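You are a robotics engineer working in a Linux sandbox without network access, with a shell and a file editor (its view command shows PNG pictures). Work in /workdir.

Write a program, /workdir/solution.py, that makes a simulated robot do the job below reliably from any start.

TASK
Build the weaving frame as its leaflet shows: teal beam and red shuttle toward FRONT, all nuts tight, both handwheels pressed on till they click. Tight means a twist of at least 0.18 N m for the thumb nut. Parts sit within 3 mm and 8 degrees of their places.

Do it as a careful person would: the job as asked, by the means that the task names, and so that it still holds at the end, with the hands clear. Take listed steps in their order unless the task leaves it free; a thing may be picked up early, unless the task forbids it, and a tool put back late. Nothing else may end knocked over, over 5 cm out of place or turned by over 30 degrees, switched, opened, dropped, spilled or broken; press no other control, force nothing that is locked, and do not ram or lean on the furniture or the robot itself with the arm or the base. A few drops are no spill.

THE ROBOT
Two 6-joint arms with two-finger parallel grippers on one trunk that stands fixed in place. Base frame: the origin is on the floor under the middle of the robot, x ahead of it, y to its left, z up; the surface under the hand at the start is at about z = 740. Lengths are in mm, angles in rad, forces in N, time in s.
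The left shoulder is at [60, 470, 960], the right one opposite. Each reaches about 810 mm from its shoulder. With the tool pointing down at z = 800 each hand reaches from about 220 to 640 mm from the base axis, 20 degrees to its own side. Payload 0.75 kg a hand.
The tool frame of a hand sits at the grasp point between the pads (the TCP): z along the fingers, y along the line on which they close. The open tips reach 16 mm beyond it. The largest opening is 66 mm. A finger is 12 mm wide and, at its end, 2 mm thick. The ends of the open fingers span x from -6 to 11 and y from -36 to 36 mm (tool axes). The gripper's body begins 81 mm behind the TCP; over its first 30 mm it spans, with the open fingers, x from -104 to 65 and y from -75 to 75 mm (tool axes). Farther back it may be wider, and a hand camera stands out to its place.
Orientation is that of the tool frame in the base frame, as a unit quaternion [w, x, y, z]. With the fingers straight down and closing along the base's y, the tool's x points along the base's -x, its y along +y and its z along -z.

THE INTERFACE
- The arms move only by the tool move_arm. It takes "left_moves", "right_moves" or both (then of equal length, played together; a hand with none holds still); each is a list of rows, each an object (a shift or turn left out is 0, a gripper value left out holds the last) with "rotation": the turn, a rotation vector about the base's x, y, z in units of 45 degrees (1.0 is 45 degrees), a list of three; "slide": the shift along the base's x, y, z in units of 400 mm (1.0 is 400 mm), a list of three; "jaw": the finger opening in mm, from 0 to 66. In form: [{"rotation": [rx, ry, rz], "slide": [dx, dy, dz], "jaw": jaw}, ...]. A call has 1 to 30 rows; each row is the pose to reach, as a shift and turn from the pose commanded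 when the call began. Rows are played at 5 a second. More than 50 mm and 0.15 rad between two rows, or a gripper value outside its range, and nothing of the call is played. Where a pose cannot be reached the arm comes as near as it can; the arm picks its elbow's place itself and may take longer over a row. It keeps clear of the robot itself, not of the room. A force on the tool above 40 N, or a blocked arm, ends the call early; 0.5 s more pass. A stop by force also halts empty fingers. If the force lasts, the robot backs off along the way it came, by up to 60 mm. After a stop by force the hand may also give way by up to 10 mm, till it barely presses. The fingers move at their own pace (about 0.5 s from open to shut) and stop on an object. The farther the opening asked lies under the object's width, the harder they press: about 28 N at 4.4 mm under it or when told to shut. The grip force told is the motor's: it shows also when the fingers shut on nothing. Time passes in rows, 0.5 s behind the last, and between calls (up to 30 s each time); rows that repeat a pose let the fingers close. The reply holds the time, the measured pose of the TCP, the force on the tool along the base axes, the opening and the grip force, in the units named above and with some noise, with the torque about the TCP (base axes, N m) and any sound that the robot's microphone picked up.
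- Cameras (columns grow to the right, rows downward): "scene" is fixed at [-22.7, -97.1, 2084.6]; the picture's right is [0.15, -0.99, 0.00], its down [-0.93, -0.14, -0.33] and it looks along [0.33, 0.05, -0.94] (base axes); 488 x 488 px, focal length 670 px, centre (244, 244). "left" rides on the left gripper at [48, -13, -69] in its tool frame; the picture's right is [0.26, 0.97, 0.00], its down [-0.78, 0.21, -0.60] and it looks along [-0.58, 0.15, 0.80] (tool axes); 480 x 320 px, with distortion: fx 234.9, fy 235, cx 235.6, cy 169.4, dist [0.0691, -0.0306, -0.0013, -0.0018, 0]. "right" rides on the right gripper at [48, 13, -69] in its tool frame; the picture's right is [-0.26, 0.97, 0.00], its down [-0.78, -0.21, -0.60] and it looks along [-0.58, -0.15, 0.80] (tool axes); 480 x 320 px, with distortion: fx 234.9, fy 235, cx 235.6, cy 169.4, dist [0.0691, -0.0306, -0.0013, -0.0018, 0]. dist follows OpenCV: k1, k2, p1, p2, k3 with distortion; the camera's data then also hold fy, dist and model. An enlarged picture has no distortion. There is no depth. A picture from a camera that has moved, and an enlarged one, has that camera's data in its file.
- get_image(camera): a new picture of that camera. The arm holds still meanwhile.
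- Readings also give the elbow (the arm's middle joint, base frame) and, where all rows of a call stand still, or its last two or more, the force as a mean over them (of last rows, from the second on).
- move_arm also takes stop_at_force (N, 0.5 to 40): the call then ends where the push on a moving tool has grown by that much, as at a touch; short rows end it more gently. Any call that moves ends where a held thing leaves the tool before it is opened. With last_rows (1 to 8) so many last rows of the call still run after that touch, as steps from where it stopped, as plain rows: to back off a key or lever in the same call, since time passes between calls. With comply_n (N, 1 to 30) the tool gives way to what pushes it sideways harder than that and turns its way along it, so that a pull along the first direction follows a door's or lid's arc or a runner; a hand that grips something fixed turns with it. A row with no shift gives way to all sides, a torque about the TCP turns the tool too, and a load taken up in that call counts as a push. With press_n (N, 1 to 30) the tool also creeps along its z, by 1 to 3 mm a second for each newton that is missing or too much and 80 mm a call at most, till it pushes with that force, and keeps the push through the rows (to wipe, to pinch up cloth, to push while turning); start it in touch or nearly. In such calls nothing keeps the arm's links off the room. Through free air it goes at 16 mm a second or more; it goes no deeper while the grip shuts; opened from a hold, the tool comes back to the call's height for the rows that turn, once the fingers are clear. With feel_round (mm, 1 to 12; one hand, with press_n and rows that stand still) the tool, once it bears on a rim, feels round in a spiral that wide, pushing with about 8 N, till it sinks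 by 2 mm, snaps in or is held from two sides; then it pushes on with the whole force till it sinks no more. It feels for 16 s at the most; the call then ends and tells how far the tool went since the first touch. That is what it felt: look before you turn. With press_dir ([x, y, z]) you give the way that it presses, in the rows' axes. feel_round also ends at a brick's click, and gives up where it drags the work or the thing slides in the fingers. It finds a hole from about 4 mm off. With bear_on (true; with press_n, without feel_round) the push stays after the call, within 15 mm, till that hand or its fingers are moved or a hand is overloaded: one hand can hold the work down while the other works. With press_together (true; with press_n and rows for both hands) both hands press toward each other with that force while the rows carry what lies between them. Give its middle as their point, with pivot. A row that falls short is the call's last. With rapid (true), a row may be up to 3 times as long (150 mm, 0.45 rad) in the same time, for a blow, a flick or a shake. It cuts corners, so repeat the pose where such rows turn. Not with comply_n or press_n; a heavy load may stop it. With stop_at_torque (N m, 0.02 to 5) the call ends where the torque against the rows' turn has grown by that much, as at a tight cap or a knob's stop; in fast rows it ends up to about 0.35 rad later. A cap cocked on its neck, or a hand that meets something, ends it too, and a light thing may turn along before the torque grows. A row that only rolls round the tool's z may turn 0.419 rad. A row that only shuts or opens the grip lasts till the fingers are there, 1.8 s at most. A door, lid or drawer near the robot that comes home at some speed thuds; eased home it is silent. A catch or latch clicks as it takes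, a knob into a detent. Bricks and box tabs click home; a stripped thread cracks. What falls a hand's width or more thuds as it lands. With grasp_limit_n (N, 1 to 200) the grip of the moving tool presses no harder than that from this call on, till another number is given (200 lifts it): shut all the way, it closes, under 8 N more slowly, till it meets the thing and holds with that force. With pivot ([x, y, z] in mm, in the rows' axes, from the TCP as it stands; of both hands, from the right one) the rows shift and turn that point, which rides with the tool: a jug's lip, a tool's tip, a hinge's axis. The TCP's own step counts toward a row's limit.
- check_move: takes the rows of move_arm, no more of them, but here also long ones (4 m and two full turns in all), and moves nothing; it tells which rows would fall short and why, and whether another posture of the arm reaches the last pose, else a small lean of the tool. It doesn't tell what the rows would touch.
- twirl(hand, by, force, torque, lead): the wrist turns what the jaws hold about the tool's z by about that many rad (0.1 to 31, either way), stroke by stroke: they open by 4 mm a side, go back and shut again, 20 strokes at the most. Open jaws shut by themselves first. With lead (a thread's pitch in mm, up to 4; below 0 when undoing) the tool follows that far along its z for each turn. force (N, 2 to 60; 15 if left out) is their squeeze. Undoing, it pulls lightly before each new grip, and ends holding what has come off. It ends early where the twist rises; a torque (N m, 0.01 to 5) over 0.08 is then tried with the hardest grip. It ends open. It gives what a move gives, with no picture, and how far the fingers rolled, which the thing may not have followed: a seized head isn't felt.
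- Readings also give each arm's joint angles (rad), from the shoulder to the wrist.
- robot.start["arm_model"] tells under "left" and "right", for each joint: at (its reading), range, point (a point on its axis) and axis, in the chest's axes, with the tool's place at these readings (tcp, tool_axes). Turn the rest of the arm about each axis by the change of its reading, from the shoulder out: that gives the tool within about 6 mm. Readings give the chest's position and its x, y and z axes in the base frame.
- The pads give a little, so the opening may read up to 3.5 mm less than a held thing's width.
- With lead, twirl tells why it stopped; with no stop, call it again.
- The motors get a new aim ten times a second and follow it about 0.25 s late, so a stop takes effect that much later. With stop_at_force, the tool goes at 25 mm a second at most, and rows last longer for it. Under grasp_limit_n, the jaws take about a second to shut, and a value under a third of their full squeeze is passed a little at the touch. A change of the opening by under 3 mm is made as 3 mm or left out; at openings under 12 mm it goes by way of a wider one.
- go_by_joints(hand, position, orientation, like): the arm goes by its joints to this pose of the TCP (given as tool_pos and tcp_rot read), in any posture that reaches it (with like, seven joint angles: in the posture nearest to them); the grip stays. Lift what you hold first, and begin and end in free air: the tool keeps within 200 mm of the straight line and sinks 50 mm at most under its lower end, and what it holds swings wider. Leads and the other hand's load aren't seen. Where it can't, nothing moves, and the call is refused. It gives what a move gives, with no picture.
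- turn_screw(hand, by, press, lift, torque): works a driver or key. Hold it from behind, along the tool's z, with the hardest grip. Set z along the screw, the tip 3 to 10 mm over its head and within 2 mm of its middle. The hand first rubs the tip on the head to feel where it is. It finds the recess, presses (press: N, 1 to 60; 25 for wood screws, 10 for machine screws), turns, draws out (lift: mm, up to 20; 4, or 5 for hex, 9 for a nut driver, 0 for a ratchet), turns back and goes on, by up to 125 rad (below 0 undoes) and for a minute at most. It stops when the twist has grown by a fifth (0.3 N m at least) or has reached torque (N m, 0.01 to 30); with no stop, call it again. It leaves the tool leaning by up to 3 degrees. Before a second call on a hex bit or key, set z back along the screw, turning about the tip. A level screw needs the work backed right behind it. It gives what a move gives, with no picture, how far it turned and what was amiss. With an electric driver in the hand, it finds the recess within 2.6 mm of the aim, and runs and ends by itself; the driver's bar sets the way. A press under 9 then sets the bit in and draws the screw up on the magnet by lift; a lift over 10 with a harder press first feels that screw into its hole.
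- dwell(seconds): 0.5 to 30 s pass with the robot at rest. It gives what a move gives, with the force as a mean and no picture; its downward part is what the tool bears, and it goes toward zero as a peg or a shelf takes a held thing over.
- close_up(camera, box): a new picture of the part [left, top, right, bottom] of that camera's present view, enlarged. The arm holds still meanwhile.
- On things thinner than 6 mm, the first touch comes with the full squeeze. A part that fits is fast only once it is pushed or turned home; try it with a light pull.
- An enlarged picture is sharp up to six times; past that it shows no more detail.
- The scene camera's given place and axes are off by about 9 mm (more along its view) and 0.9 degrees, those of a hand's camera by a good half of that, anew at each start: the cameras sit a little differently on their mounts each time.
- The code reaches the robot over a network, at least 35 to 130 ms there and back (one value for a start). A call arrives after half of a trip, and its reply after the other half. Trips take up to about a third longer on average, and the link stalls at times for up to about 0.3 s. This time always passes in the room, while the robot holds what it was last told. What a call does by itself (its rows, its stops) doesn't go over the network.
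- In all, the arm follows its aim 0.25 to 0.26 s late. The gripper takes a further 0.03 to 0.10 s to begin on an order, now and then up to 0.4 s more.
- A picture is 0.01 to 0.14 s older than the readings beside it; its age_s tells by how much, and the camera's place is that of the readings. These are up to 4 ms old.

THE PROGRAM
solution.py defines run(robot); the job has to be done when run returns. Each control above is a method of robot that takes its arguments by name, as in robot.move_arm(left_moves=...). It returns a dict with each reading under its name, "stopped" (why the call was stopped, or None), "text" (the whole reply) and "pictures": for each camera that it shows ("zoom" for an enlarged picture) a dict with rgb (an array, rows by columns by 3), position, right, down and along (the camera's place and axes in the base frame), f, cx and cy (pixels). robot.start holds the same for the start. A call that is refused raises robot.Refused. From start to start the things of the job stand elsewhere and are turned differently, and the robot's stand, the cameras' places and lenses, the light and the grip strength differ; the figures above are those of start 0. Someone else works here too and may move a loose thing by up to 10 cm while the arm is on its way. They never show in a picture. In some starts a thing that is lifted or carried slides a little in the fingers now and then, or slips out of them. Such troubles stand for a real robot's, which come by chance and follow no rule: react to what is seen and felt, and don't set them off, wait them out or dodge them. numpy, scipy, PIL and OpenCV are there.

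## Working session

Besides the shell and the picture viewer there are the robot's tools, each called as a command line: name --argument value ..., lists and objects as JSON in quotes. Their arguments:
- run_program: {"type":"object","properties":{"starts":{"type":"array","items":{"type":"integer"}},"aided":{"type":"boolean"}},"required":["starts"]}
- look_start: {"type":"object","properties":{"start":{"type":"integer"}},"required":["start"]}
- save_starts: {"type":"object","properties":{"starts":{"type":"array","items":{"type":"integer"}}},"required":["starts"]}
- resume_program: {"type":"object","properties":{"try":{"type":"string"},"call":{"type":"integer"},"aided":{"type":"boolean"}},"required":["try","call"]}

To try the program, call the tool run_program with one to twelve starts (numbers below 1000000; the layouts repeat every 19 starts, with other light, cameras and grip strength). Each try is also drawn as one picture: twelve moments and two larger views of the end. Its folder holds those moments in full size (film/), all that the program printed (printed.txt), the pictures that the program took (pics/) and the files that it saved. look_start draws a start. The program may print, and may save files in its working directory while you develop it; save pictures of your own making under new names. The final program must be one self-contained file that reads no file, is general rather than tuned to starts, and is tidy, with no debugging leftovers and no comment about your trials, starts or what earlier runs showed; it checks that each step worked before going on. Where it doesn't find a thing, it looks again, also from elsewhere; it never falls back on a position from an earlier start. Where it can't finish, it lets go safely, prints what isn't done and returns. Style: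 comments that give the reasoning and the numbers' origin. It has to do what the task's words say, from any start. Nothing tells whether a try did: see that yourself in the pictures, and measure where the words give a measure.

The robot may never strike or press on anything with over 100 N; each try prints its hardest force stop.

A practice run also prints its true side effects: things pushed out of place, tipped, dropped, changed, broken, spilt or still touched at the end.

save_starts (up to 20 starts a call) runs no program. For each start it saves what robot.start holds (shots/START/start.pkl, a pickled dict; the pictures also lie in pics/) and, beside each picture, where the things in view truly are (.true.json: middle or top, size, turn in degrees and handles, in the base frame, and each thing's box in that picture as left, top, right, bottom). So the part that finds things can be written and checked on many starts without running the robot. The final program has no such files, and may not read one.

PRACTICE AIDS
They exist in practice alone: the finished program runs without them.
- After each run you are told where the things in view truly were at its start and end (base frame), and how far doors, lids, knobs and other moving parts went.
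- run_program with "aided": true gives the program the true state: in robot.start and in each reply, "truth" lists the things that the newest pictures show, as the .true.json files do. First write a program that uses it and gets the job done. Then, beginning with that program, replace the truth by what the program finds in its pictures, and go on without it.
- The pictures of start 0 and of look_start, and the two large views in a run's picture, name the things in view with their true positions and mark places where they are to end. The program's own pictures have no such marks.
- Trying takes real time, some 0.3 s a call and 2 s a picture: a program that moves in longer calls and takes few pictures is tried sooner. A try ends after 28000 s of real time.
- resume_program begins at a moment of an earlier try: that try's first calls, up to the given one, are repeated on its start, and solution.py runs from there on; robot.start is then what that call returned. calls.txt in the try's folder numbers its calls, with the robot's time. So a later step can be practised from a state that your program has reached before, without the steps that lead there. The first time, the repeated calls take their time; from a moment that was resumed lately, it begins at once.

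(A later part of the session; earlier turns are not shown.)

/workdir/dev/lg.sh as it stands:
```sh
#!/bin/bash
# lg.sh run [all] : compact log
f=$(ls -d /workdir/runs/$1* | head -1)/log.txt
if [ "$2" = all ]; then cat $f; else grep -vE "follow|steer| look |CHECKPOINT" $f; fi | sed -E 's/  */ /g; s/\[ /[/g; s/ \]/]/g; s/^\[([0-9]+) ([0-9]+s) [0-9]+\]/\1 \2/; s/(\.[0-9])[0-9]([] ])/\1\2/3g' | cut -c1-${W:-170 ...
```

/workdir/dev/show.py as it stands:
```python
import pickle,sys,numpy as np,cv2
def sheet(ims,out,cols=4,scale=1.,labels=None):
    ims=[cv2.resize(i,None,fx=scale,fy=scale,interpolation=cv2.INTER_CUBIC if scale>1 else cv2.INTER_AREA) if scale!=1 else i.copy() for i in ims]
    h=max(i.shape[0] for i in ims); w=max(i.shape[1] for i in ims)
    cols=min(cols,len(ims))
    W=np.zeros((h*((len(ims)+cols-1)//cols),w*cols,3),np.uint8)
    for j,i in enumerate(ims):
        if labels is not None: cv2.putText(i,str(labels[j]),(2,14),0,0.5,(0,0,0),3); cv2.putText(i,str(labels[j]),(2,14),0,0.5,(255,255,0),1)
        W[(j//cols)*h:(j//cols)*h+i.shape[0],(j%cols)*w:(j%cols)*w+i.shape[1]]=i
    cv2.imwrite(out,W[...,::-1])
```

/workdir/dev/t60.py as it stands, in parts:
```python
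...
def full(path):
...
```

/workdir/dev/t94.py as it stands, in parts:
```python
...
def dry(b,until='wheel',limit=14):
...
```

```bash
cd /workdir/dev; cat > t97.py <<'E'
# dry run of the whole plan from the first checkpoint
from t94 import *
for d in sys.argv[1:]:
    d='/workdir/runs/'+d
    c=sorted(int(os.path.basename(f)[:-4]) for f in glob.glob(d+'/state/*.pkl'))[0]
    b=full(f'{d}/state/{c}.pkl'); t=time.time()
    if any(p.T is None for p in b.parts): print(d,'incomplete'); continue
    print(d[-11:],dry(b,None,70),len(b.due),f'[{time.time()-t:.0f}s]',flush=True)
E
(timeout 3000 python t97.py 062_start89 062_start91 062_start95 062_start96 062_start98 060_start87 062_start88 062_start90 062_start92 062_start93 > /tmp/dryA.txt 2>&1 &) ; cd ..; cat src/d_edges.py src/e_locate.py
```

```text
# ======================================================================================
# Measuring in pictures: the edges that the shapes predict are looked for across
# themselves, and poses are shifted until both agree. Poses are in the mat's frame.
# ======================================================================================

UNKNOWN = -1
LOG_FLOOR = 12.0  # keeps the grain of dark pixels out of their logarithm


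def chroma(rgb):
    """Two colour coordinates that shading leaves nearly unchanged."""
    v = np.log(rgb + LOG_FLOOR)
    return v @ np.array([[1, -1.5], [0, 3], [-1, -1.5]], v.dtype)


CHROMAS = chroma(PALETTE)
# How far a material's chroma may stray; the last entry is for an unknown background.
TONE_SPREAD = np.array([{"hole": 0.5, "mirror": 0.5, "brass": 0.25, "red": 0.35, "teal": 0.3,
                         "label": 0.25}.get(m, 0.16) for m in MATERIALS] + [9.0])
BRIGHTNESS = np.log(PALETTE.mean(1) + LOG_FLOOR)
TELLTALES = [MATERIALS.index(m) for m in ("hole", "label", "tongue")]


def bluish(rgb):
    """The mat is the only blue thing about."""
    v = cv2.GaussianBlur(rgb, (0, 0), 0.8) + 4
    return (v[..., 2] > 1.12 * v[..., 0]) & (v[..., 2] > 1.04 * v[..., 1]) & (v[..., 2] > 30)


class View:
    """An undistorted picture, the camera's pose, and what rode with the robot then."""

    def __init__(self, picture, T, tint=None):
        raw = picture["rgb"].astype(np.float32)
        self.f, self.T = picture["f"], T
        self.centre = np.array([picture["cx"], picture["cy"]]) - 0.5
        self.size = np.array(raw.shape[1::-1])
        self.blue = bluish(raw)
        self.tint = np.ones(3) if tint is None else tint
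        if self.blue.mean() > 0.04:
            gain = PALETTE[0] / np.median(raw[self.blue], 0)
            self.tint = gain / gain.mean()
        self.rgb = raw * self.tint.astype(np.float32)
        self.riders = []  # the hands and their loads at that moment, as (thing, pose)

    def project(self, points):
        c = (points - self.T[:3, 3]) @ self.T[:3, :3]
        return c[..., :2] / np.maximum(c[..., 2:], 1.0) * self.f + self.centre

    def depth(self, points):
        return (points - self.T[:3, 3]) @ self.T[:3, 2]

    def rays(self, pixels):
        """Rays whose length counts depth along the camera's axis."""
        return np.c_[(pixels - self.centre) / self.f, np.ones(len(pixels))] @ self.T[:3, :3].T

    def holds(self, pixels, margin):
        return ((pixels >= margin) & (pixels <= self.size - 1 - margin)).all(-1)

    def colours(self, pixels, image=None):
        grid = pixels.reshape(len(pixels), -1, 2).astype(np.float32)
        image = self.rgb if image is None else image
        values = cv2.remap(image, grid, None, cv2.INTER_LINEAR, None, cv2.BORDER_REPLICATE)
        return values.reshape(pixels.shape[:-1] + image.shape[2:])

    def stage(self, things):
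        """All that this picture may show, as (thing, pose) pairs."""
        taken = [thing for thing, _ in self.riders]
        return self.riders + [(t, t.T) for t in things if t.holder is None and t not in taken]


def cast(stage, origin, rays):
    """What each ray meets first: depth, place in the stage, material and surface normal."""
    depth = np.full(len(rays), 1e5)
    which, material = np.full((2, len(rays)), UNKNOWN)
    normal = np.zeros((len(rays), 3))
    ways = unit(rays)

    def meets(towards, radius, subset):
        far = np.linalg.norm(towards)
        return far <= radius or ways[subset] @ towards > np.sqrt(far ** 2 - radius ** 2)

    everyone = np.arange(len(rays))
    for k, (thing, T) in enumerate(stage):
        shape = thing.shape
        near = everyone[meets(carry(T, shape.middle) - origin, shape.radius, everyone)].ravel()
        if not len(near):
            continue
        start = (origin - T[:3, 3]) @ T[:3, :3]
        for solid, centre, radius in zip(shape.solids, carry(T, shape.centres), shape.radii):
            chosen = near[meets(centre - origin, radius, near)].ravel()
            if not len(chosen):
                continue
            slope = rays[chosen] @ (T[:3, :3] @ solid.normals.T)
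            slope[slope == 0] = 1e-12
            cross = (solid.offsets - solid.normals @ start) / slope
            entries = np.where(slope < 0, cross, -1e9)
            entry = entries.max(1)
            leave = np.where(slope > 0, cross, 1e9).min(1)
            hit = (entry > 1) & (entry < leave) & (entry < depth[chosen])
            rows = chosen[hit]
            depth[rows], which[rows], material[rows] = entry[hit], k, solid.material
            normal[rows] = solid.normals[entries[hit].argmax(1)] @ T[:3, :3].T
    return depth, which, material, normal


def outline(view, shape, T, spacing):
    """Points on the creases and silhouettes that face the camera, with the direction
    across each in the picture, and the edge that each lies on."""
    sight = (view.T[:3, 3] - T[:3, 3]) @ T[:3, :3] - shape.ends.mean(1)
    facing = (np.einsum("eki,ei->ek", shape.sides, sight) > 0).sum(1)
    edges = np.flatnonzero((facing == 1) | ((facing == 2) & ~shape.round))
    ends = carry(T, shape.ends[edges])
    ahead = view.depth(ends).min(1) > 5
    edges, ends = edges[ahead], ends[ahead]
    along = np.diff(view.project(ends), axis=1)[:, 0]
    # Marks are spread evenly over all edges in a row, so that short facets get their share.
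    bounds = np.r_[0, np.cumsum(np.minimum(np.linalg.norm(along, axis=1), 600))]
    marks = np.arange(spacing / 2, bounds[-1], spacing)
    k = np.searchsorted(bounds, marks) - 1
    share = ((marks - bounds[k]) / (bounds[k + 1] - bounds[k]))[:, None]
    points = ends[k, 0] * (1 - share) + ends[k, 1] * share
    return points, unit(along[k])[:, ::-1] * (1, -1), edges[k]


class Marks:
    """Points on lines of known shape, each with the places across its line where the
    picture shows such a line (found, in px) and how much they look like it (likeness)."""

    STEP = 0.5  # px between the samples of a profile

    def _peaks(self, signal, span):
        """Keeps the signal's maxima that lie within the span, to a fraction of a step."""
        places = (np.arange(signal.shape[1]) - signal.shape[1] // 2) * self.STEP
        before, after = np.roll(signal, 1, 1), np.roll(signal, -1, 1)
        peak = (signal >= before) & (signal > after) & (np.abs(places) < span[:, None])
        peak[:, [0, -1]] = False
        bend = np.minimum(before - 2 * signal + after, -1e-6)
        self.found = places + np.clip((before - after) / bend / 2, -0.5, 0.5) * self.STEP
        self.likeness = self.likeness * peak

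    def pull(self):
        """Pixels that each point moves across its edge per mm of shift in the room."""
        view = self.view
        lean = ((view.project(self.points) - view.centre) * self.across).sum(1) / view.f
        return (np.c_[self.across, -lean] * self.scale[:, None]) @ view.T[:3, :3].T

    def jacobian(self, pivot):
        pull = self.pull()
        return np.c_[pull, np.cross(self.points - pivot, pull)]

    def nearest(self, predicted, blur):
        """For each point the best edge near its predicted offset: offset and weight."""
        weight = self.likeness / (1 + ((self.found - predicted[:, None]) / blur) ** 2) ** 2
        best = weight.argmax(1)[:, None]
        return (np.take_along_axis(v, best, 1)[:, 0] for v in (self.found, weight))


class Edges(Marks):
    """The visible edge points of one thing in one view, and how well each place across
    them looks like the expected edge."""

    def __init__(self, view, stage, thing, reach, spacing=4.0):
        own = [t for t, _ in stage].index(thing)
        self.view, self.T = view, stage[own][1]
        points, across, edge = outline(view, thing.shape, self.T, spacing)
        pixels = view.project(points)
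        inside = view.holds(pixels, 4)
        points, across, pixels, edge = (v[inside] for v in (points, across, pixels, edge))
        depth, n = view.depth(points), len(points)
        # One ray tells whether the edge is hidden, and one to either side what it divides.
        rays = view.rays(np.r_[pixels - 1.5 * across, pixels + 1.5 * across, pixels])
        met, which, material, normal = cast(stage, view.T[:3, 3], rays)
        spots, normal = (rays * met[:, None]).reshape(3, n, 3), normal.reshape(3, n, 3)[:2]
        hidden = met[2 * n:] < depth - 0.6
        met, which, material = (v.reshape(3, n)[:2] for v in (met, which, material))
        crowded = ((which != own) & (met < depth - 3 - 8 * depth / view.f)).any(0)
        bent = (normal[0] * normal[1]).sum(1) < 0.7
        stepped = np.abs(((spots[1] - spots[0]) * normal).sum(2)).min(0) > 1.5
        keep = (~hidden & ~crowded & (which == own).any(0)
                & ((material[0] != material[1]) | bent | stepped))
        self.points, self.across, self.edge = points[keep], across[keep], edge[keep]
        self.material, self.up = material[:, keep], normal[:, keep, 2]
        self.count = len(self.points)
        if self.count:
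            self.scale = view.f / depth[keep]  # px per mm
            self._profile(pixels[keep], reach)

    def _profile(self, pixels, reach):
        """reach: how far to look, in mm."""
        span = np.clip(reach * self.scale, 2.5, 24)
        half = int(span.max() / self.STEP) + 1
        line = np.arange(-half - 5, half + 6) * self.STEP
        middle = pixels[:, None] + self.across[:, None] * line[None, :, None]
        along = (self.across[:, ::-1] * (1, -1))[:, None]
        rgb = sum(self.view.colours(middle + along * s) for s in (-1, 0, 1)) / 3
        slope = np.linalg.norm(rgb[:, 7:-3] - rgb[:, 3:-7], axis=2)
        level = (rgb[:, 7:-3] + rgb[:, 3:-7]).mean(2) / 2
        strength = slope / (level + 30)
        tone = chroma(rgb)
        change = np.linalg.norm(np.diff(CHROMAS[self.material], axis=0)[0], axis=1)
        misfit = 0
        for material, found in zip(self.material, (tone[:, :-10], tone[:, 10:])):
            # Sheen and deep shade make a colour paler.
            pure = CHROMAS[material][:, None]
            share = np.clip((found * pure).sum(2) / (pure ** 2).sum(2), 0.6, 1.1)
            off = np.linalg.norm(found - share[..., None] * pure, axis=2)
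            misfit = misfit + (off / (TONE_SPREAD[material] + 0.12 * change)[:, None]) ** 2
        # Light falls from above, so an upward face is brighter than an upright one. Where the
        # colours differ, they tell more than the brightness does, which shade may reverse.
        bright = BRIGHTNESS[self.material] + 0.5 * np.clip(self.up, 0, 1)
        rise = np.where((self.material == UNKNOWN).any(0), 0, bright[1] - bright[0])
        found_rise = np.log((rgb[:, 9:-1].mean(2) + LOG_FLOOR) / (rgb[:, 1:-9].mean(2) + LOG_FLOOR))
        wrong_way = np.maximum(-found_rise * np.sign(rise)[:, None], 0)
        misfit = misfit + (wrong_way * (np.abs(rise) / (1 + (change / 0.5) ** 2))[:, None] / 0.06) ** 2
        self.likeness = strength ** 2 / (strength ** 2 + 0.15 ** 2) / (1 + misfit / 4) ** 2
        self._peaks(slope, span)
        # Edges between like surfaces often fail to show, and count less.
        self.expect = np.clip(change / 0.6 + np.abs(rise), 0.15, 1.0)
        self.expect[(self.material == MATERIALS.index("mirror")).any(0)] *= 0.6


def settle(rows, prior_step, prior_doubt, reach, step=None):
    """The step that brings marks onto what the pictures show, and its covariance.
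    rows: (marks, jacobian) pairs. Far edges are let go as the estimate firms up."""
    prior = np.linalg.inv(prior_doubt)
    step = np.zeros(len(prior)) if step is None else step
    for share in (0.5, 0.35, 0.25, 0.15, 0.1):
        information, push = prior.copy(), prior @ prior_step
        for marks, slopes in rows:
            blur = np.maximum(share * reach * marks.scale, 0.6)
            found, weight = marks.nearest(slopes @ step, blur[:, None])
            # Neighbouring points share their errors, so each counts as 0.7 px and 0.3 mm.
            weight = weight * marks.expect / (0.7 ** 2 + (0.3 * marks.scale) ** 2)
            information += (slopes.T * weight) @ slopes
            push += slopes.T @ (weight * found)
        step = np.linalg.solve(information, push)
    return step, np.linalg.inv(information)


def agreement(rows, step):
    """About the share of the expected edges that the pictures show; less where only few
    are expected. Holes, the label and a cap's tongue tell which way round a part lies, and
    count extra."""
    seen, expected = np.zeros((2, 1 + len(TELLTALES)))
    for marks, slopes in rows:
        _, weight = marks.nearest(slopes @ step, np.maximum(0.6 * marks.scale, 1.3)[:, None])
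        counts = marks.expect * np.array([np.ones(marks.count)] + [
            (marks.material == material).any(0) for material in TELLTALES])
        seen += counts @ np.minimum(weight / 0.4, 1)
        expected += counts.sum(1)
    extra = (seen[1:] - expected[1:] / 2) / (expected[1:] + 3)
    return seen[0] / (expected[0] + 5) + 0.25 * extra.sum()


def sweep(rows, steps, blur):
    """Tries all these steps and returns the one that lays most marks on likely edges."""
    score = np.zeros(len(steps))
    for marks, slopes in rows:
        some = np.arange(0, marks.count, 1 + marks.count // 150)
        width = max(blur * np.median(marks.scale) / marks.STEP, 1.5)
        spread = cv2.dilate(marks.likeness[some].astype(np.float32), np.ones((1, int(width) | 1)))
        spread = np.pad(cv2.GaussianBlur(spread, (4 * int(width) + 1, 1), width / 2), ((0, 0), (1, 1)))
        places = np.rint(slopes[some] @ steps.T / marks.STEP).astype(int) + spread.shape[1] // 2
        hits = np.take_along_axis(spread, np.clip(places, 0, spread.shape[1] - 1), 1)
        score += marks.expect[some] @ hits * marks.count / len(some)
    return steps[score.argmax()]


def fit(group, views, things, spread, reaches, poses=None, search=None, start=None):
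    """Shifts and turns a group of things, as one, onto their edges in the views.

    start, spread: the first thing's pose beforehand and its covariance. poses: where to begin.
    search: steps to try out first. Returns the new poses, their covariance and the agreement."""
    poses = [thing.world for thing in group] if poses is None else poses
    start = poses[0] if start is None else start
    others = [[(t, T) for t, T in view.stage(things) if t not in group] for view in views]
    for round_, reach in enumerate(reaches):
        rows = []
        for view, rest in zip(views, others):
            stage = rest + list(zip(group, poses))
            for thing in group:
                edges = Edges(view, stage, thing, reach, 3.0 if reach < 3 else 5.0)
                if edges.count:
                    rows.append((edges, edges.jacobian(poses[0][:3, 3])))
        step = None
        if search is not None and round_ == 0:
            step, reach = sweep(rows, search, 1.5), 3.0
        step, doubt = settle(rows, gap(poses[0], start), spread, reach, step)
        motion = nudge(poses[0], step) @ inverse(poses[0])
        poses = [motion @ T for T in poses]
    return poses, doubt, agreement(rows, step)

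# ======================================================================================
# Where the cameras are. The mat's printed grid (10 mm, every fifth line bold) gives a hand
# camera's true pose; the fingers in its picture give its seat on the gripper.
# ======================================================================================

def camera_pose(picture):
    axes = np.array([picture["right"], picture["down"], picture["along"]], float).T
    return pose(picture["position"], Rotation.from_matrix(axes).as_matrix())


def from_above(view, z, low, high, cell, image):
    """The image as it would lie on the level z: rows count x and columns y."""
    x, y = (np.arange(a, b, cell) for a, b in zip(low, high))
    points = np.stack(np.broadcast_arrays(x[:, None], y[None, :], z), -1)
    pixels = view.project(points)
    return view.colours(pixels, image), view.holds(pixels, 1) & (view.depth(points) > 1)


def on_level(view, pixels, z):
    rays = view.rays(pixels)
    return view.T[:3, 3] + rays * (z - view.T[2, 3]) / np.minimum(rays[:, 2:], -1e-3)


def find_mat(pictures, height):
    """The mat's rough pose in the robot's frame: the rectangle that holds most of what is
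    blue in any of the scene camera's pictures."""
    cell, low, high, blue = 5.0, np.array([50.0, -750.0]), np.array([950.0, 750.0]), 0
    for picture in pictures:
        view = View(picture, camera_pose(picture))
        laid, seen = from_above(view, height, low, high, cell, view.blue.astype(np.float32))
        blue = np.maximum(blue, laid * seen)
    grid = np.stack(np.meshgrid(*[np.arange(-90, 91) * cell] * 2, indexing="ij"), -1)
    best = (0, None)
    for yaw in np.arange(-40, 41, 2) * DEG:
        beyond = (np.abs(grid @ turn(EZ * yaw)[:2, :2]) - MAT_HALF).max(-1)
        kernel = np.where(beyond < 0, 1 + beyond.clip(-30) / 100, -1.0 * (beyond < 30))
        score = cv2.filter2D(blue, -1, kernel.astype(np.float32), borderType=cv2.BORDER_CONSTANT)
        x, y = low + np.array(np.unravel_index(score.argmax(), score.shape)) * cell
        best = max(best, (score.max(), flat(x, y, height, yaw)), key=lambda pair: pair[0])
    return best[1] if best[0] * cell ** 2 > 0.08 * 4 * MAT_HALF.prod() else None


def open_mat(view):
    """Pixels well inside the bare mat, its pale lines included."""
    closed = cv2.morphologyEx(view.blue.astype(np.uint8), cv2.MORPH_CLOSE, np.ones((3, 3)))
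    return cv2.erode(closed, np.ones((7, 7))) > 0


def paleness(view, blur):
    return cv2.GaussianBlur(np.log(view.rgb[..., :2].sum(2) + 10), (0, 0), blur)


class GridLines(Marks):
    """The middles of the grid's cell sides that a view shows."""

    def __init__(self, view, reach):
        x, y = np.meshgrid(*[np.arange(-half, half + 1, 10.0) for half in GRID_HALF])
        nodes = np.c_[x.ravel(), y.ravel(), 0 * x.ravel()]
        along = np.repeat([EX, EY], len(nodes), 0)
        points = np.r_[nodes, nodes] + 5 * along
        pixels = view.project(points)
        keep = ((points[:, :2] <= GRID_HALF).all(1) & (view.depth(points) > 20)
                & view.holds(pixels, 4))
        keep[keep] = open_mat(view)[tuple(pixels[keep, ::-1].T.astype(int))]
        points, along, pixels = points[keep], along[keep], pixels[keep]
        tangent = view.project(points + along) - pixels
        across = unit(tangent)[:, ::-1] * (1, -1)
        apart = np.abs(((view.project(points + along[:, [1, 0, 2]]) - pixels) * across).sum(1))
        keep = apart > 0.45  # lines under 4.5 px apart run together
        self.view, self.points, self.across = view, points[keep], across[keep]
        self.count = len(self.points)
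        if not self.count:
            return
        self.scale, self.expect = view.f / view.depth(self.points), np.ones(self.count)
        line = np.arange(-20, 21)[None, :, None] * self.STEP
        middle = pixels[keep, None] + self.across[:, None] * line
        pale = paleness(view, 0.6)
        profile = np.mean([view.colours(middle + tangent[keep, None] * s, pale)
                           for s in np.linspace(-3.6, 3.6, 7)], 0)
        ridge = profile[:, 4:-4] - (profile[:, :-8] + profile[:, 8:]) / 2
        self.likeness = np.clip(ridge / 0.04, 0, 1)
        self._peaks(ridge, np.maximum(min(reach, 4.5) * apart[keep], 1.2))
        self.axis, self.weight = along[keep, 0].astype(int), ridge[:, 14:19].max(1).clip(0, 0.3)

    def boldness(self, axis):
        """How much bolder than the rest those lines are that would be the bold ones, were the
        camera 0 to 4 cells farther along an axis."""
        mine = self.axis == axis
        fifth = np.rint((GRID_HALF[axis] - self.points[mine, axis]) / 10).astype(int) % 5
        counts = np.bincount(fifth, None, 5)
        means = np.bincount(fifth, self.weight[mine], 5) / np.maximum(counts, 1)
        return (means / means.mean() - 1) * (counts.min() >= 4)


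def trace_grid(view, spread):
    """Moves the view's camera onto the grid. Returns the pose's covariance if enough of
    the grid is seen and agrees, else None."""
    start = view.T
    for reach in (4.0, 2.5, 1.5):
        lines = GridLines(view, reach)
        if lines.count < 25:
            break
        slopes = -lines.jacobian(view.T[:3, 3])
        step, doubt = settle([(lines, slopes)], gap(view.T, start), spread, reach)
        view.T = nudge(view.T, step)
    else:
        found, weight = lines.nearest(slopes @ step, 2.0)
        clear = weight > 0.2
        miss = np.abs(found - slopes @ step) / lines.scale
        if clear.mean() > 0.6 and np.median(miss[clear]) < 0.3:
            return doubt
    view.T = start
    return None


def guess_from_grid(view):
    """A camera pose from the grid alone, for a start that is up to 8 degrees and 25 mm
    off in height: the turn from where the two families of lines meet, the height and the
    place from their spacing and phase, up to whole bold squares."""
    pale, inside = paleness(view, 1.0), open_mat(view)
    if inside.mean() < 0.03:
        return view.T
    xx, yy, xy = (cv2.Sobel(pale, -1, a, b) for a, b in ((2, 0), (0, 2), (1, 1)))
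    ridge = np.hypot((xx - yy) / 2, xy) - (xx + yy) / 2
    a, b, c = (cv2.GaussianBlur(v * inside, (0, 0), 2.5)
               for v in (xx * xx + xy * xy, xy * (xx + yy), yy * yy + xy * xy))
    chosen = inside & (ridge > np.percentile(ridge[inside], 75))
    pixels = np.argwhere(chosen)[:, ::-1]
    angle = np.arctan2(2 * b, a - c)[chosen] / 2
    rays = view.rays(pixels)
    planes = np.cross(rays, view.rays(pixels + np.c_[-np.sin(angle), np.cos(angle)]))
    steep = unit(rays)[:, 2] < -0.4
    runs_along = (np.abs(planes[:, 1]) < np.abs(planes[:, 0])).astype(int)[steep]
    rays, weight = rays[steep], np.minimum(ridge[chosen], np.percentile(ridge[chosen], 92))[steep]
    ways = [line_direction(rays[runs_along == k], weight[runs_along == k], k) for k in (0, 1)]
    righting = Rotation.from_matrix([ways[0], ways[1], np.cross(*ways)]).as_matrix()
    rays = rays @ righting.T
    slants = [(rays[:, k] / -rays[:, 2])[runs_along != k] for k in (0, 1)]
    weights = [weight[runs_along != k] for k in (0, 1)]
    heights = view.T[2, 3] + np.arange(-30, 30, 0.25)
    waves = [np.exp(0.2j * np.pi * heights[:, None] * s) @ w for s, w in zip(slants, weights)]
    best = np.argmax(np.abs(waves[0]) + np.abs(waves[1]))
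    T = pose((0, 0, heights[best]), righting @ view.T[:3, :3])
    for k in (0, 1):
        phase = np.angle(waves[k][best]) * 5 / np.pi
        line = (heights[best] * slants[k] - phase) / 10
        on = np.abs(line - np.rint(line)) < 0.25
        fifth = np.rint(line[on]).astype(int) % 5
        boldness = np.bincount(fifth, weights[k][on] ** 2, 5) / (np.bincount(fifth, None, 5) + 1)
        place = GRID_HALF[k] - phase - 10 * boldness.argmax()
        T[k, 3] = place + 50 * np.rint((view.T[k, 3] - place) / 50)
    return T


def line_direction(rays, weight, axis):
    """The direction near that axis about which the rays bunch into the fewest planes."""
    ahead, aside, down = rays[:, axis], rays[:, 1 - axis], -rays[:, 2]
    best = np.zeros(2)
    for span, step, width in ((0.15, 0.01, 0.006), (0.012, 0.002, 0.003)):
        trials, bins = np.arange(-span, span + 1e-9, step), int(3.2 / width)
        sharpness = []
        for swing in best[0] + trials:
            angle = np.arctan2(aside - swing * ahead, down - (best[1] + trials)[:, None] * ahead)
            slot = ((angle + 1.6) / width).astype(int) + bins * np.arange(len(trials))[:, None]
            counts = np.bincount(slot.ravel(), np.tile(weight, len(trials)), bins * len(trials))
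            counts = counts.reshape(len(trials), bins)
            spikes = cv2.GaussianBlur(counts, (3, 1), 0) - cv2.blur(counts, (int(0.06 / width) | 1, 1))
            sharpness.append((spikes ** 2).sum(1))
        best = best + trials[list(np.unravel_index(np.argmax(sharpness), (len(trials),) * 2))]
    return unit(np.eye(3)[axis] + best[0] * np.eye(3)[1 - axis] - best[1] * EZ)


def count_cells(view, expected, spread):
    """The fine lines leave open by how many cells a camera is off. Takes the count that puts
    the bold lines right and ends the mat where its blue ends, and that is not too far from the
    place expected, with that covariance."""
    rim = np.array([(s * MAT_HALF[0], t * MAT_HALF[1], 0) for s, t in itertools.product(
        np.linspace(-1, 1, 61), repeat=2) if max(abs(s), abs(t)) == 1])
    outward = np.trunc(rim / np.r_[MAT_HALF, 1])
    blue, lines = view.blue.astype(np.float32), GridLines(view, 1.5)
    spots = on_level(view, np.argwhere(open_mat(view))[::20, ::-1], 0.0)
    bold = [lines.boldness(axis) for axis in (0, 1)]

    def merit(cells):
        move = np.r_[cells, 0] * 10.0
        inner, outer = (view.project(rim + s * outward - move) for s in (-4, 5))
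        seen = view.holds(inner, 1) & view.holds(outer, 1)
        ends = view.colours(inner, blue) * (1 - view.colours(outer, blue))
        spilt = (np.abs(spots + move)[:, :2] > MAT_HALF + 5).any(1).mean()
        off = gap(expected, pose(move) @ view.T)
        return (ends @ seen - 300 * spilt + 30 * (bold[0][cells[0] % 5] + bold[1][cells[1] % 5])
                - 3 * np.sqrt(off @ np.linalg.solve(spread, off)))

    cells = max(itertools.product(range(-10, 11), repeat=2), key=merit)
    view.T = shift(*np.multiply(cells, 10.0)) @ view.T


def find_mount(side, shots):
    """The camera's pose in the tool frame, from pictures of the empty fingers at several
    openings, and how well their outlines agree. shots: (picture, opening) pairs."""
    nominal = nominal_mount(side)
    views = [View(picture, nominal) for picture, _ in shots]
    hands = [Thing("fingers", fingers_shape(opening), pose()) for _, opening in shots]

    def rows_for(reach):
        rows = []
        for view, hand in zip(views, hands):
            edges = Edges(view, [(hand, hand.T)], hand, reach)
            # Only the outlines of the fingers' straight ends are known exactly.
            edges.expect = 1.0 * ((edges.points[:, 2] > -20) & (edges.material == UNKNOWN).any(0))
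            rows.append((edges, -edges.jacobian(view.T[:3, 3])))
        return rows

    # The fingers are the darkest thing in view: try all seats for the strongest contrast.
    moves = np.array(list(itertools.product(np.arange(-16, 17, 1.6), repeat=3)))
    contrast = np.zeros(len(moves))
    for view, (edges, _) in zip(views, rows_for(1.0)):
        some = np.flatnonzero(edges.expect)[::3]
        outward = edges.across[some] * np.where(edges.material[1, some] == UNKNOWN, 1, -1)[:, None]
        pixels = view.project(edges.points[some] - moves[:, None])
        light = np.log(cv2.GaussianBlur(view.rgb.max(2), (0, 0), 1.5) + LOG_FLOOR)
        rise = view.colours(pixels + 4 * outward, light) - view.colours(pixels - 4 * outward, light)
        contrast += np.clip(rise, -0.6, 0.6).sum(1)
    mount = pose(moves[contrast.argmax()]) @ nominal
    spread = np.diag([6.0 ** 2] * 3 + [0.015 ** 2] * 3)
    for reach in (2.5, 1.5, 0.8, 0.8):
        for view in views:
            view.T = mount
        rows = rows_for(reach)
        step, _ = settle(rows, gap(mount, nominal), spread, reach)
        mount = nudge(mount, step)
    return mount, agreement(rows, step)
```

```bash
cd /workdir/dev; cat devlog.py core.py vv.py; cat off.py | head -60; W=170 ./lg.sh 062_start92 | grep -n "MOVE heddle" 
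```

```text
import pickle as _pk, time as _tm, os as _os
np.set_printoptions(suppress=True,linewidth=200)
_LOGF=open('log.txt','w'); _T0=_tm.time(); _LOG=dict(n=0,calls=0,clock=0.,last=None)
def log(*a,view=None):
    if view is not None:
        _LOG['n']+=1; view.number=_LOG['n']; a=(f'#{view.number}',)+a
        _os.makedirs('views',exist_ok=True)
        b=_LOG.get('bench')
        _pk.dump(dict(rgb=cv2.imencode('.png',np.clip(np.rint(view.rgb/view.tint),0,255).astype(np.uint8))[1],tint=view.tint,f=view.f,centre=view.centre,T=view.T,
          things=[(t.name,t.T) for t in b.things if t.holder is None] if b else [],
          riders=[(t.name,T,2*t.shape.solids[1].corners[0,1] if t.name=='fingers' else None) for t,T in view.riders]),open(f'views/{view.number:03d}.pkl','wb'))
    print(f'[{_LOG["calls"]} {_LOG["clock"]:.0f}s {_tm.time()-_T0:.0f}]',*[round(float(x),2) if isinstance(x,(float,np.floating)) else np.round(x,2) if isinstance(x,np.ndarray) else x for x in a],flush=True,file=_LOGF)
class _Counted:
    def __init__(s,r): s.r=r; s.start=r.start; s.Refused=r.Refused
    def __getattr__(s,k):
        def f(**kw):
            if _tm.time()-_T0>_LOG.get('limit',7000): log('OUT OF TIME'); raise RuntimeError('dev time limit')
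            rep=getattr(s.r,k)(**kw); _LOG['calls']+=1; _LOG['clock']=rep.get('clock',_LOG['clock']); _LOG['last']=rep
            odd=[l for l in rep['text'].splitlines() if l.strip() and 'joints allow' not in l and 'stops so far' not in l and not l.startswith(('left_','right_','chest','clock'))]
            if k not in('close_up','check_move') and (rep.get('stopped') or odd): log('   >>',repr(rep.get('stopped')),' | '.join(odd)[:400])
            return rep
        return f
def checkpoint(b):
    _os.makedirs('state',exist_ok=True)
    d=dict(calls=_LOG['calls'],parts=[{k:(v.name if k=='holder' and v else b.seats.index(v) if k=='seat' and v else v) for k,v in p.__dict__.items() if k!='shape'} for p in b.parts],
      arms=[dict(model=a.model.__dict__,aim=a.aim,bias=a.bias,tint=a.tint,q=a.q) for a in b.arms],
      done=[s.done for s in b.seats],tried=[s.tried for s in b.seats],
      extra={k:v for k,v in b.__dict__.items() if isinstance(v,(np.ndarray,int,float))})
    _pk.dump(d,open(f'state/{_LOG["calls"]}.pkl','wb')); log('CHECKPOINT',_LOG['calls'])
def restore(cls,robot,path):
    d=_pk.load(open(path,'rb')); g=globals(); b=cls(robot)
    for a,s in zip(b.arms,d['arms']):
        a.model.__dict__.update(s['model']); a.read(robot.start); a.aim,a.bias,a.tint,a.q=s['aim'],s['bias'],s['tint'],s['q']
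    for p,s in zip(b.parts,d['parts']):
        p.__dict__.update(s)
        if p.T is not None: p.T=pose(p.T[:3,3],Rotation.from_matrix(p.T[:3,:3]).as_matrix())
        if p.holder: p.holder=[a for a in b.arms if a.name==p.holder][0]; p.holder.load=p
        if p.seat is not None: p.seat=b.seats[p.seat]; p.seat.part=p
    for s,f in zip(b.seats,d.get('done',[s.part is not None for s in b.seats])): s.done=f
    for s,f in zip(b.seats,d.get('tried',[])): s.tried=f
    g['_T0']=_tm.time()
    b.surveyed=True; b.__dict__.update(d['extra']); _LOG['calls']=d['calls']; _LOG['bench']=b
    return b
import sys,os,pickle,time,json,glob
sys.path.insert(0,'/workdir/dev')
for f in sorted(glob.glob('/workdir/src/*.py')): exec(compile(open(f).read(),f,'exec'))
np.set_printoptions(suppress=True,linewidth=200)
def log(*a,view=None): print(*[round(float(x),2) if isinstance(x,(float,np.floating)) else np.round(x,2) if isinstance(x,np.ndarray) else x for x in a])
from show import sheet
campose=camera_pose; VERBOSE=False
def load_view(path):
    d=pickle.load(open(path,'rb')); d['rgb']=cv2.imdecode(d['rgb'],1) if d['rgb'].ndim<3 else d['rgb']; v=View(dict(rgb=d['rgb'],f=d['f'],cx=d['centre'][0]+.5,cy=d['centre'][1]+.5),d['T'],d['tint'])
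    v.riders=[(Thing(n,fingers_shape(w) if n=='fingers' else BODY if n=='body' else SHAPES[n],T),T) for n,T,w in d['riders']]; v.things=[Thing(n,SHAPES[n],T) for n,T in d.get('things',[])]; return v
def overlay(view,things,sc=2,only=None,gain=1):
    im=cv2.resize(np.clip(view.rgb*gain,0,255).astype(np.uint8),None,fx=sc,fy=sc,interpolation=cv2.INTER_CUBIC)
    st=view.stage(things)
    for t,_ in st:
        if only and t.name not in only or t.name in('table','body'): continue
        e=Edges(view,st,t,1.5,spacing=4./sc)
        if not e.count: continue
        off,w=e.nearest(np.zeros(e.count),1.3)
        for (u,v),ww in zip(view.project(e.points),w):
            cv2.circle(im,(int(round(((u+.5)*sc-.5)*16)),int(round(((v+.5)*sc-.5)*16))),12,(0,255,0) if ww>.25 else (255,0,255),-1,cv2.LINE_AA,4)
    return im
# usage: vv.py prefix start:n start:n ... [s=] [raw] [odd]
from core import *
pre=sys.argv[1]; items=[a.split(':') for a in sys.argv[2:] if ':' in a]
sc=([float(a[2:]) for a in sys.argv if a.startswith('s=')]+[1])[0]; ims=[]
for s,n in items:
    v=load_view(f'/workdir/runs/{pre}_start{s}/views/{int(n):03d}.pkl'); g=min(2,110/np.median(v.rgb)) if np.median(v.rgb)<110 else 1
    im=cv2.resize(np.clip(v.rgb*g,0,255).astype(np.uint8),None,fx=sc,fy=sc,interpolation=cv2.INTER_CUBIC) if 'raw' in sys.argv or 'odd' in sys.argv else overlay(v,v.things,sc=sc,gain=g,only=list(KINDS))
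    if 'odd' in sys.argv:
        taken = cv2.dilate(np.uint8(covered(v, v.stage(v.things))), np.ones((15, 15))) > 0
        odd = covered(v, [(Thing("mat's top", MAT_TOP), pose())]) & ~taken & ~v.blue
        m=cv2.resize(cv2.erode(np.uint8(odd), np.ones((7, 7))),None,fx=sc,fy=sc,interpolation=0)
        cv2.drawContours(im,cv2.findContours(m,0,1)[0],-1,(255,0,0),1)
    ims.append(im)
sheet(ims,'/workdir/pics/a.png',cols=max(1,int(1500/(480*sc))),labels=[':'.join(i) for i in items])
from core import *
class FakeRobot:
    start={}
def load_bench(path,cls=None,dxy=(0,0)):
    d=pickle.load(open(path,'rb')); cls=cls or Bench
    r=FakeRobot(); r.start={'pictures':{'scene':None}}
    for n in ('left','right'):
        r.start.update({n+'_joint angles':list(np.insert(REST,2,0)),n+'_tcp_rot':[0,0,1,0],n+'_tool_pos':[0,0,0],n+'_width':66,n+'_ft_force':[0,0,0],n+'_wrist_torque':[0,0,0]})
    b=cls(r)
    for a,s in zip(b.arms,d['arms']):
        a.model.__dict__.update(s['model']); a.model.first_stand=shift(-dxy[0],-dxy[1])@a.model.first_stand; a.q=REST.copy(); a.aim=a.q.copy()
    for p,s in zip(b.parts,d['parts']): p.T=s['T']
    return b
STATES={0:'021_start0/state/44',7:'021_start7/state/44',13:'021_start13/state/44',8:'012_start8/state/44',1:'023_start20/state/44',2:'023_start21/state/44',3:'023_start22/state/44',4:'023_start23/state/46',5:'023_start24/state/44',6:'023_start25/state/44',9:'023_start28/state/44',10:'023_start29/state/46'}
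def layout(k,cls=None):
    fake={15:(5,(0,50)),18:(13,(-100,0)),12:(2,(0,50)),17:(10,(-50,0)),16:(3,(-50,50))}
    k,d=fake.get(k,(k,(0,0)))
    return load_bench(f'/workdir/runs/{STATES[k]}.pkl',cls,d)
def load_full(path,cls):
    b=load_bench(path,cls); d=pickle.load(open(path,'rb'))
    for a,s in zip(b.arms,d['arms']): a.q=s['q']; a.bias=s['bias']
    for p,s in zip(b.parts,d['parts']):
        if s['holder']: p.holder=[a for a in b.arms if a.name==s['holder']][0]; p.holder.load=p
        if s['seat'] is not None: p.seat=b.seats[s['seat']]; p.seat.part=p
    return b
466:947 1470s MOVE heddle right 3.01 to [0. 0.] lean [0. -0.71 -0.7]
551:1166 1767s MOVE heddle right 2.12 to [0. 0.] lean [0. 0.26 -0.9]
590:1266 1922s MOVE heddle left 2.25 to [0. 0.] lean [0. -0.26 -0.9]
```

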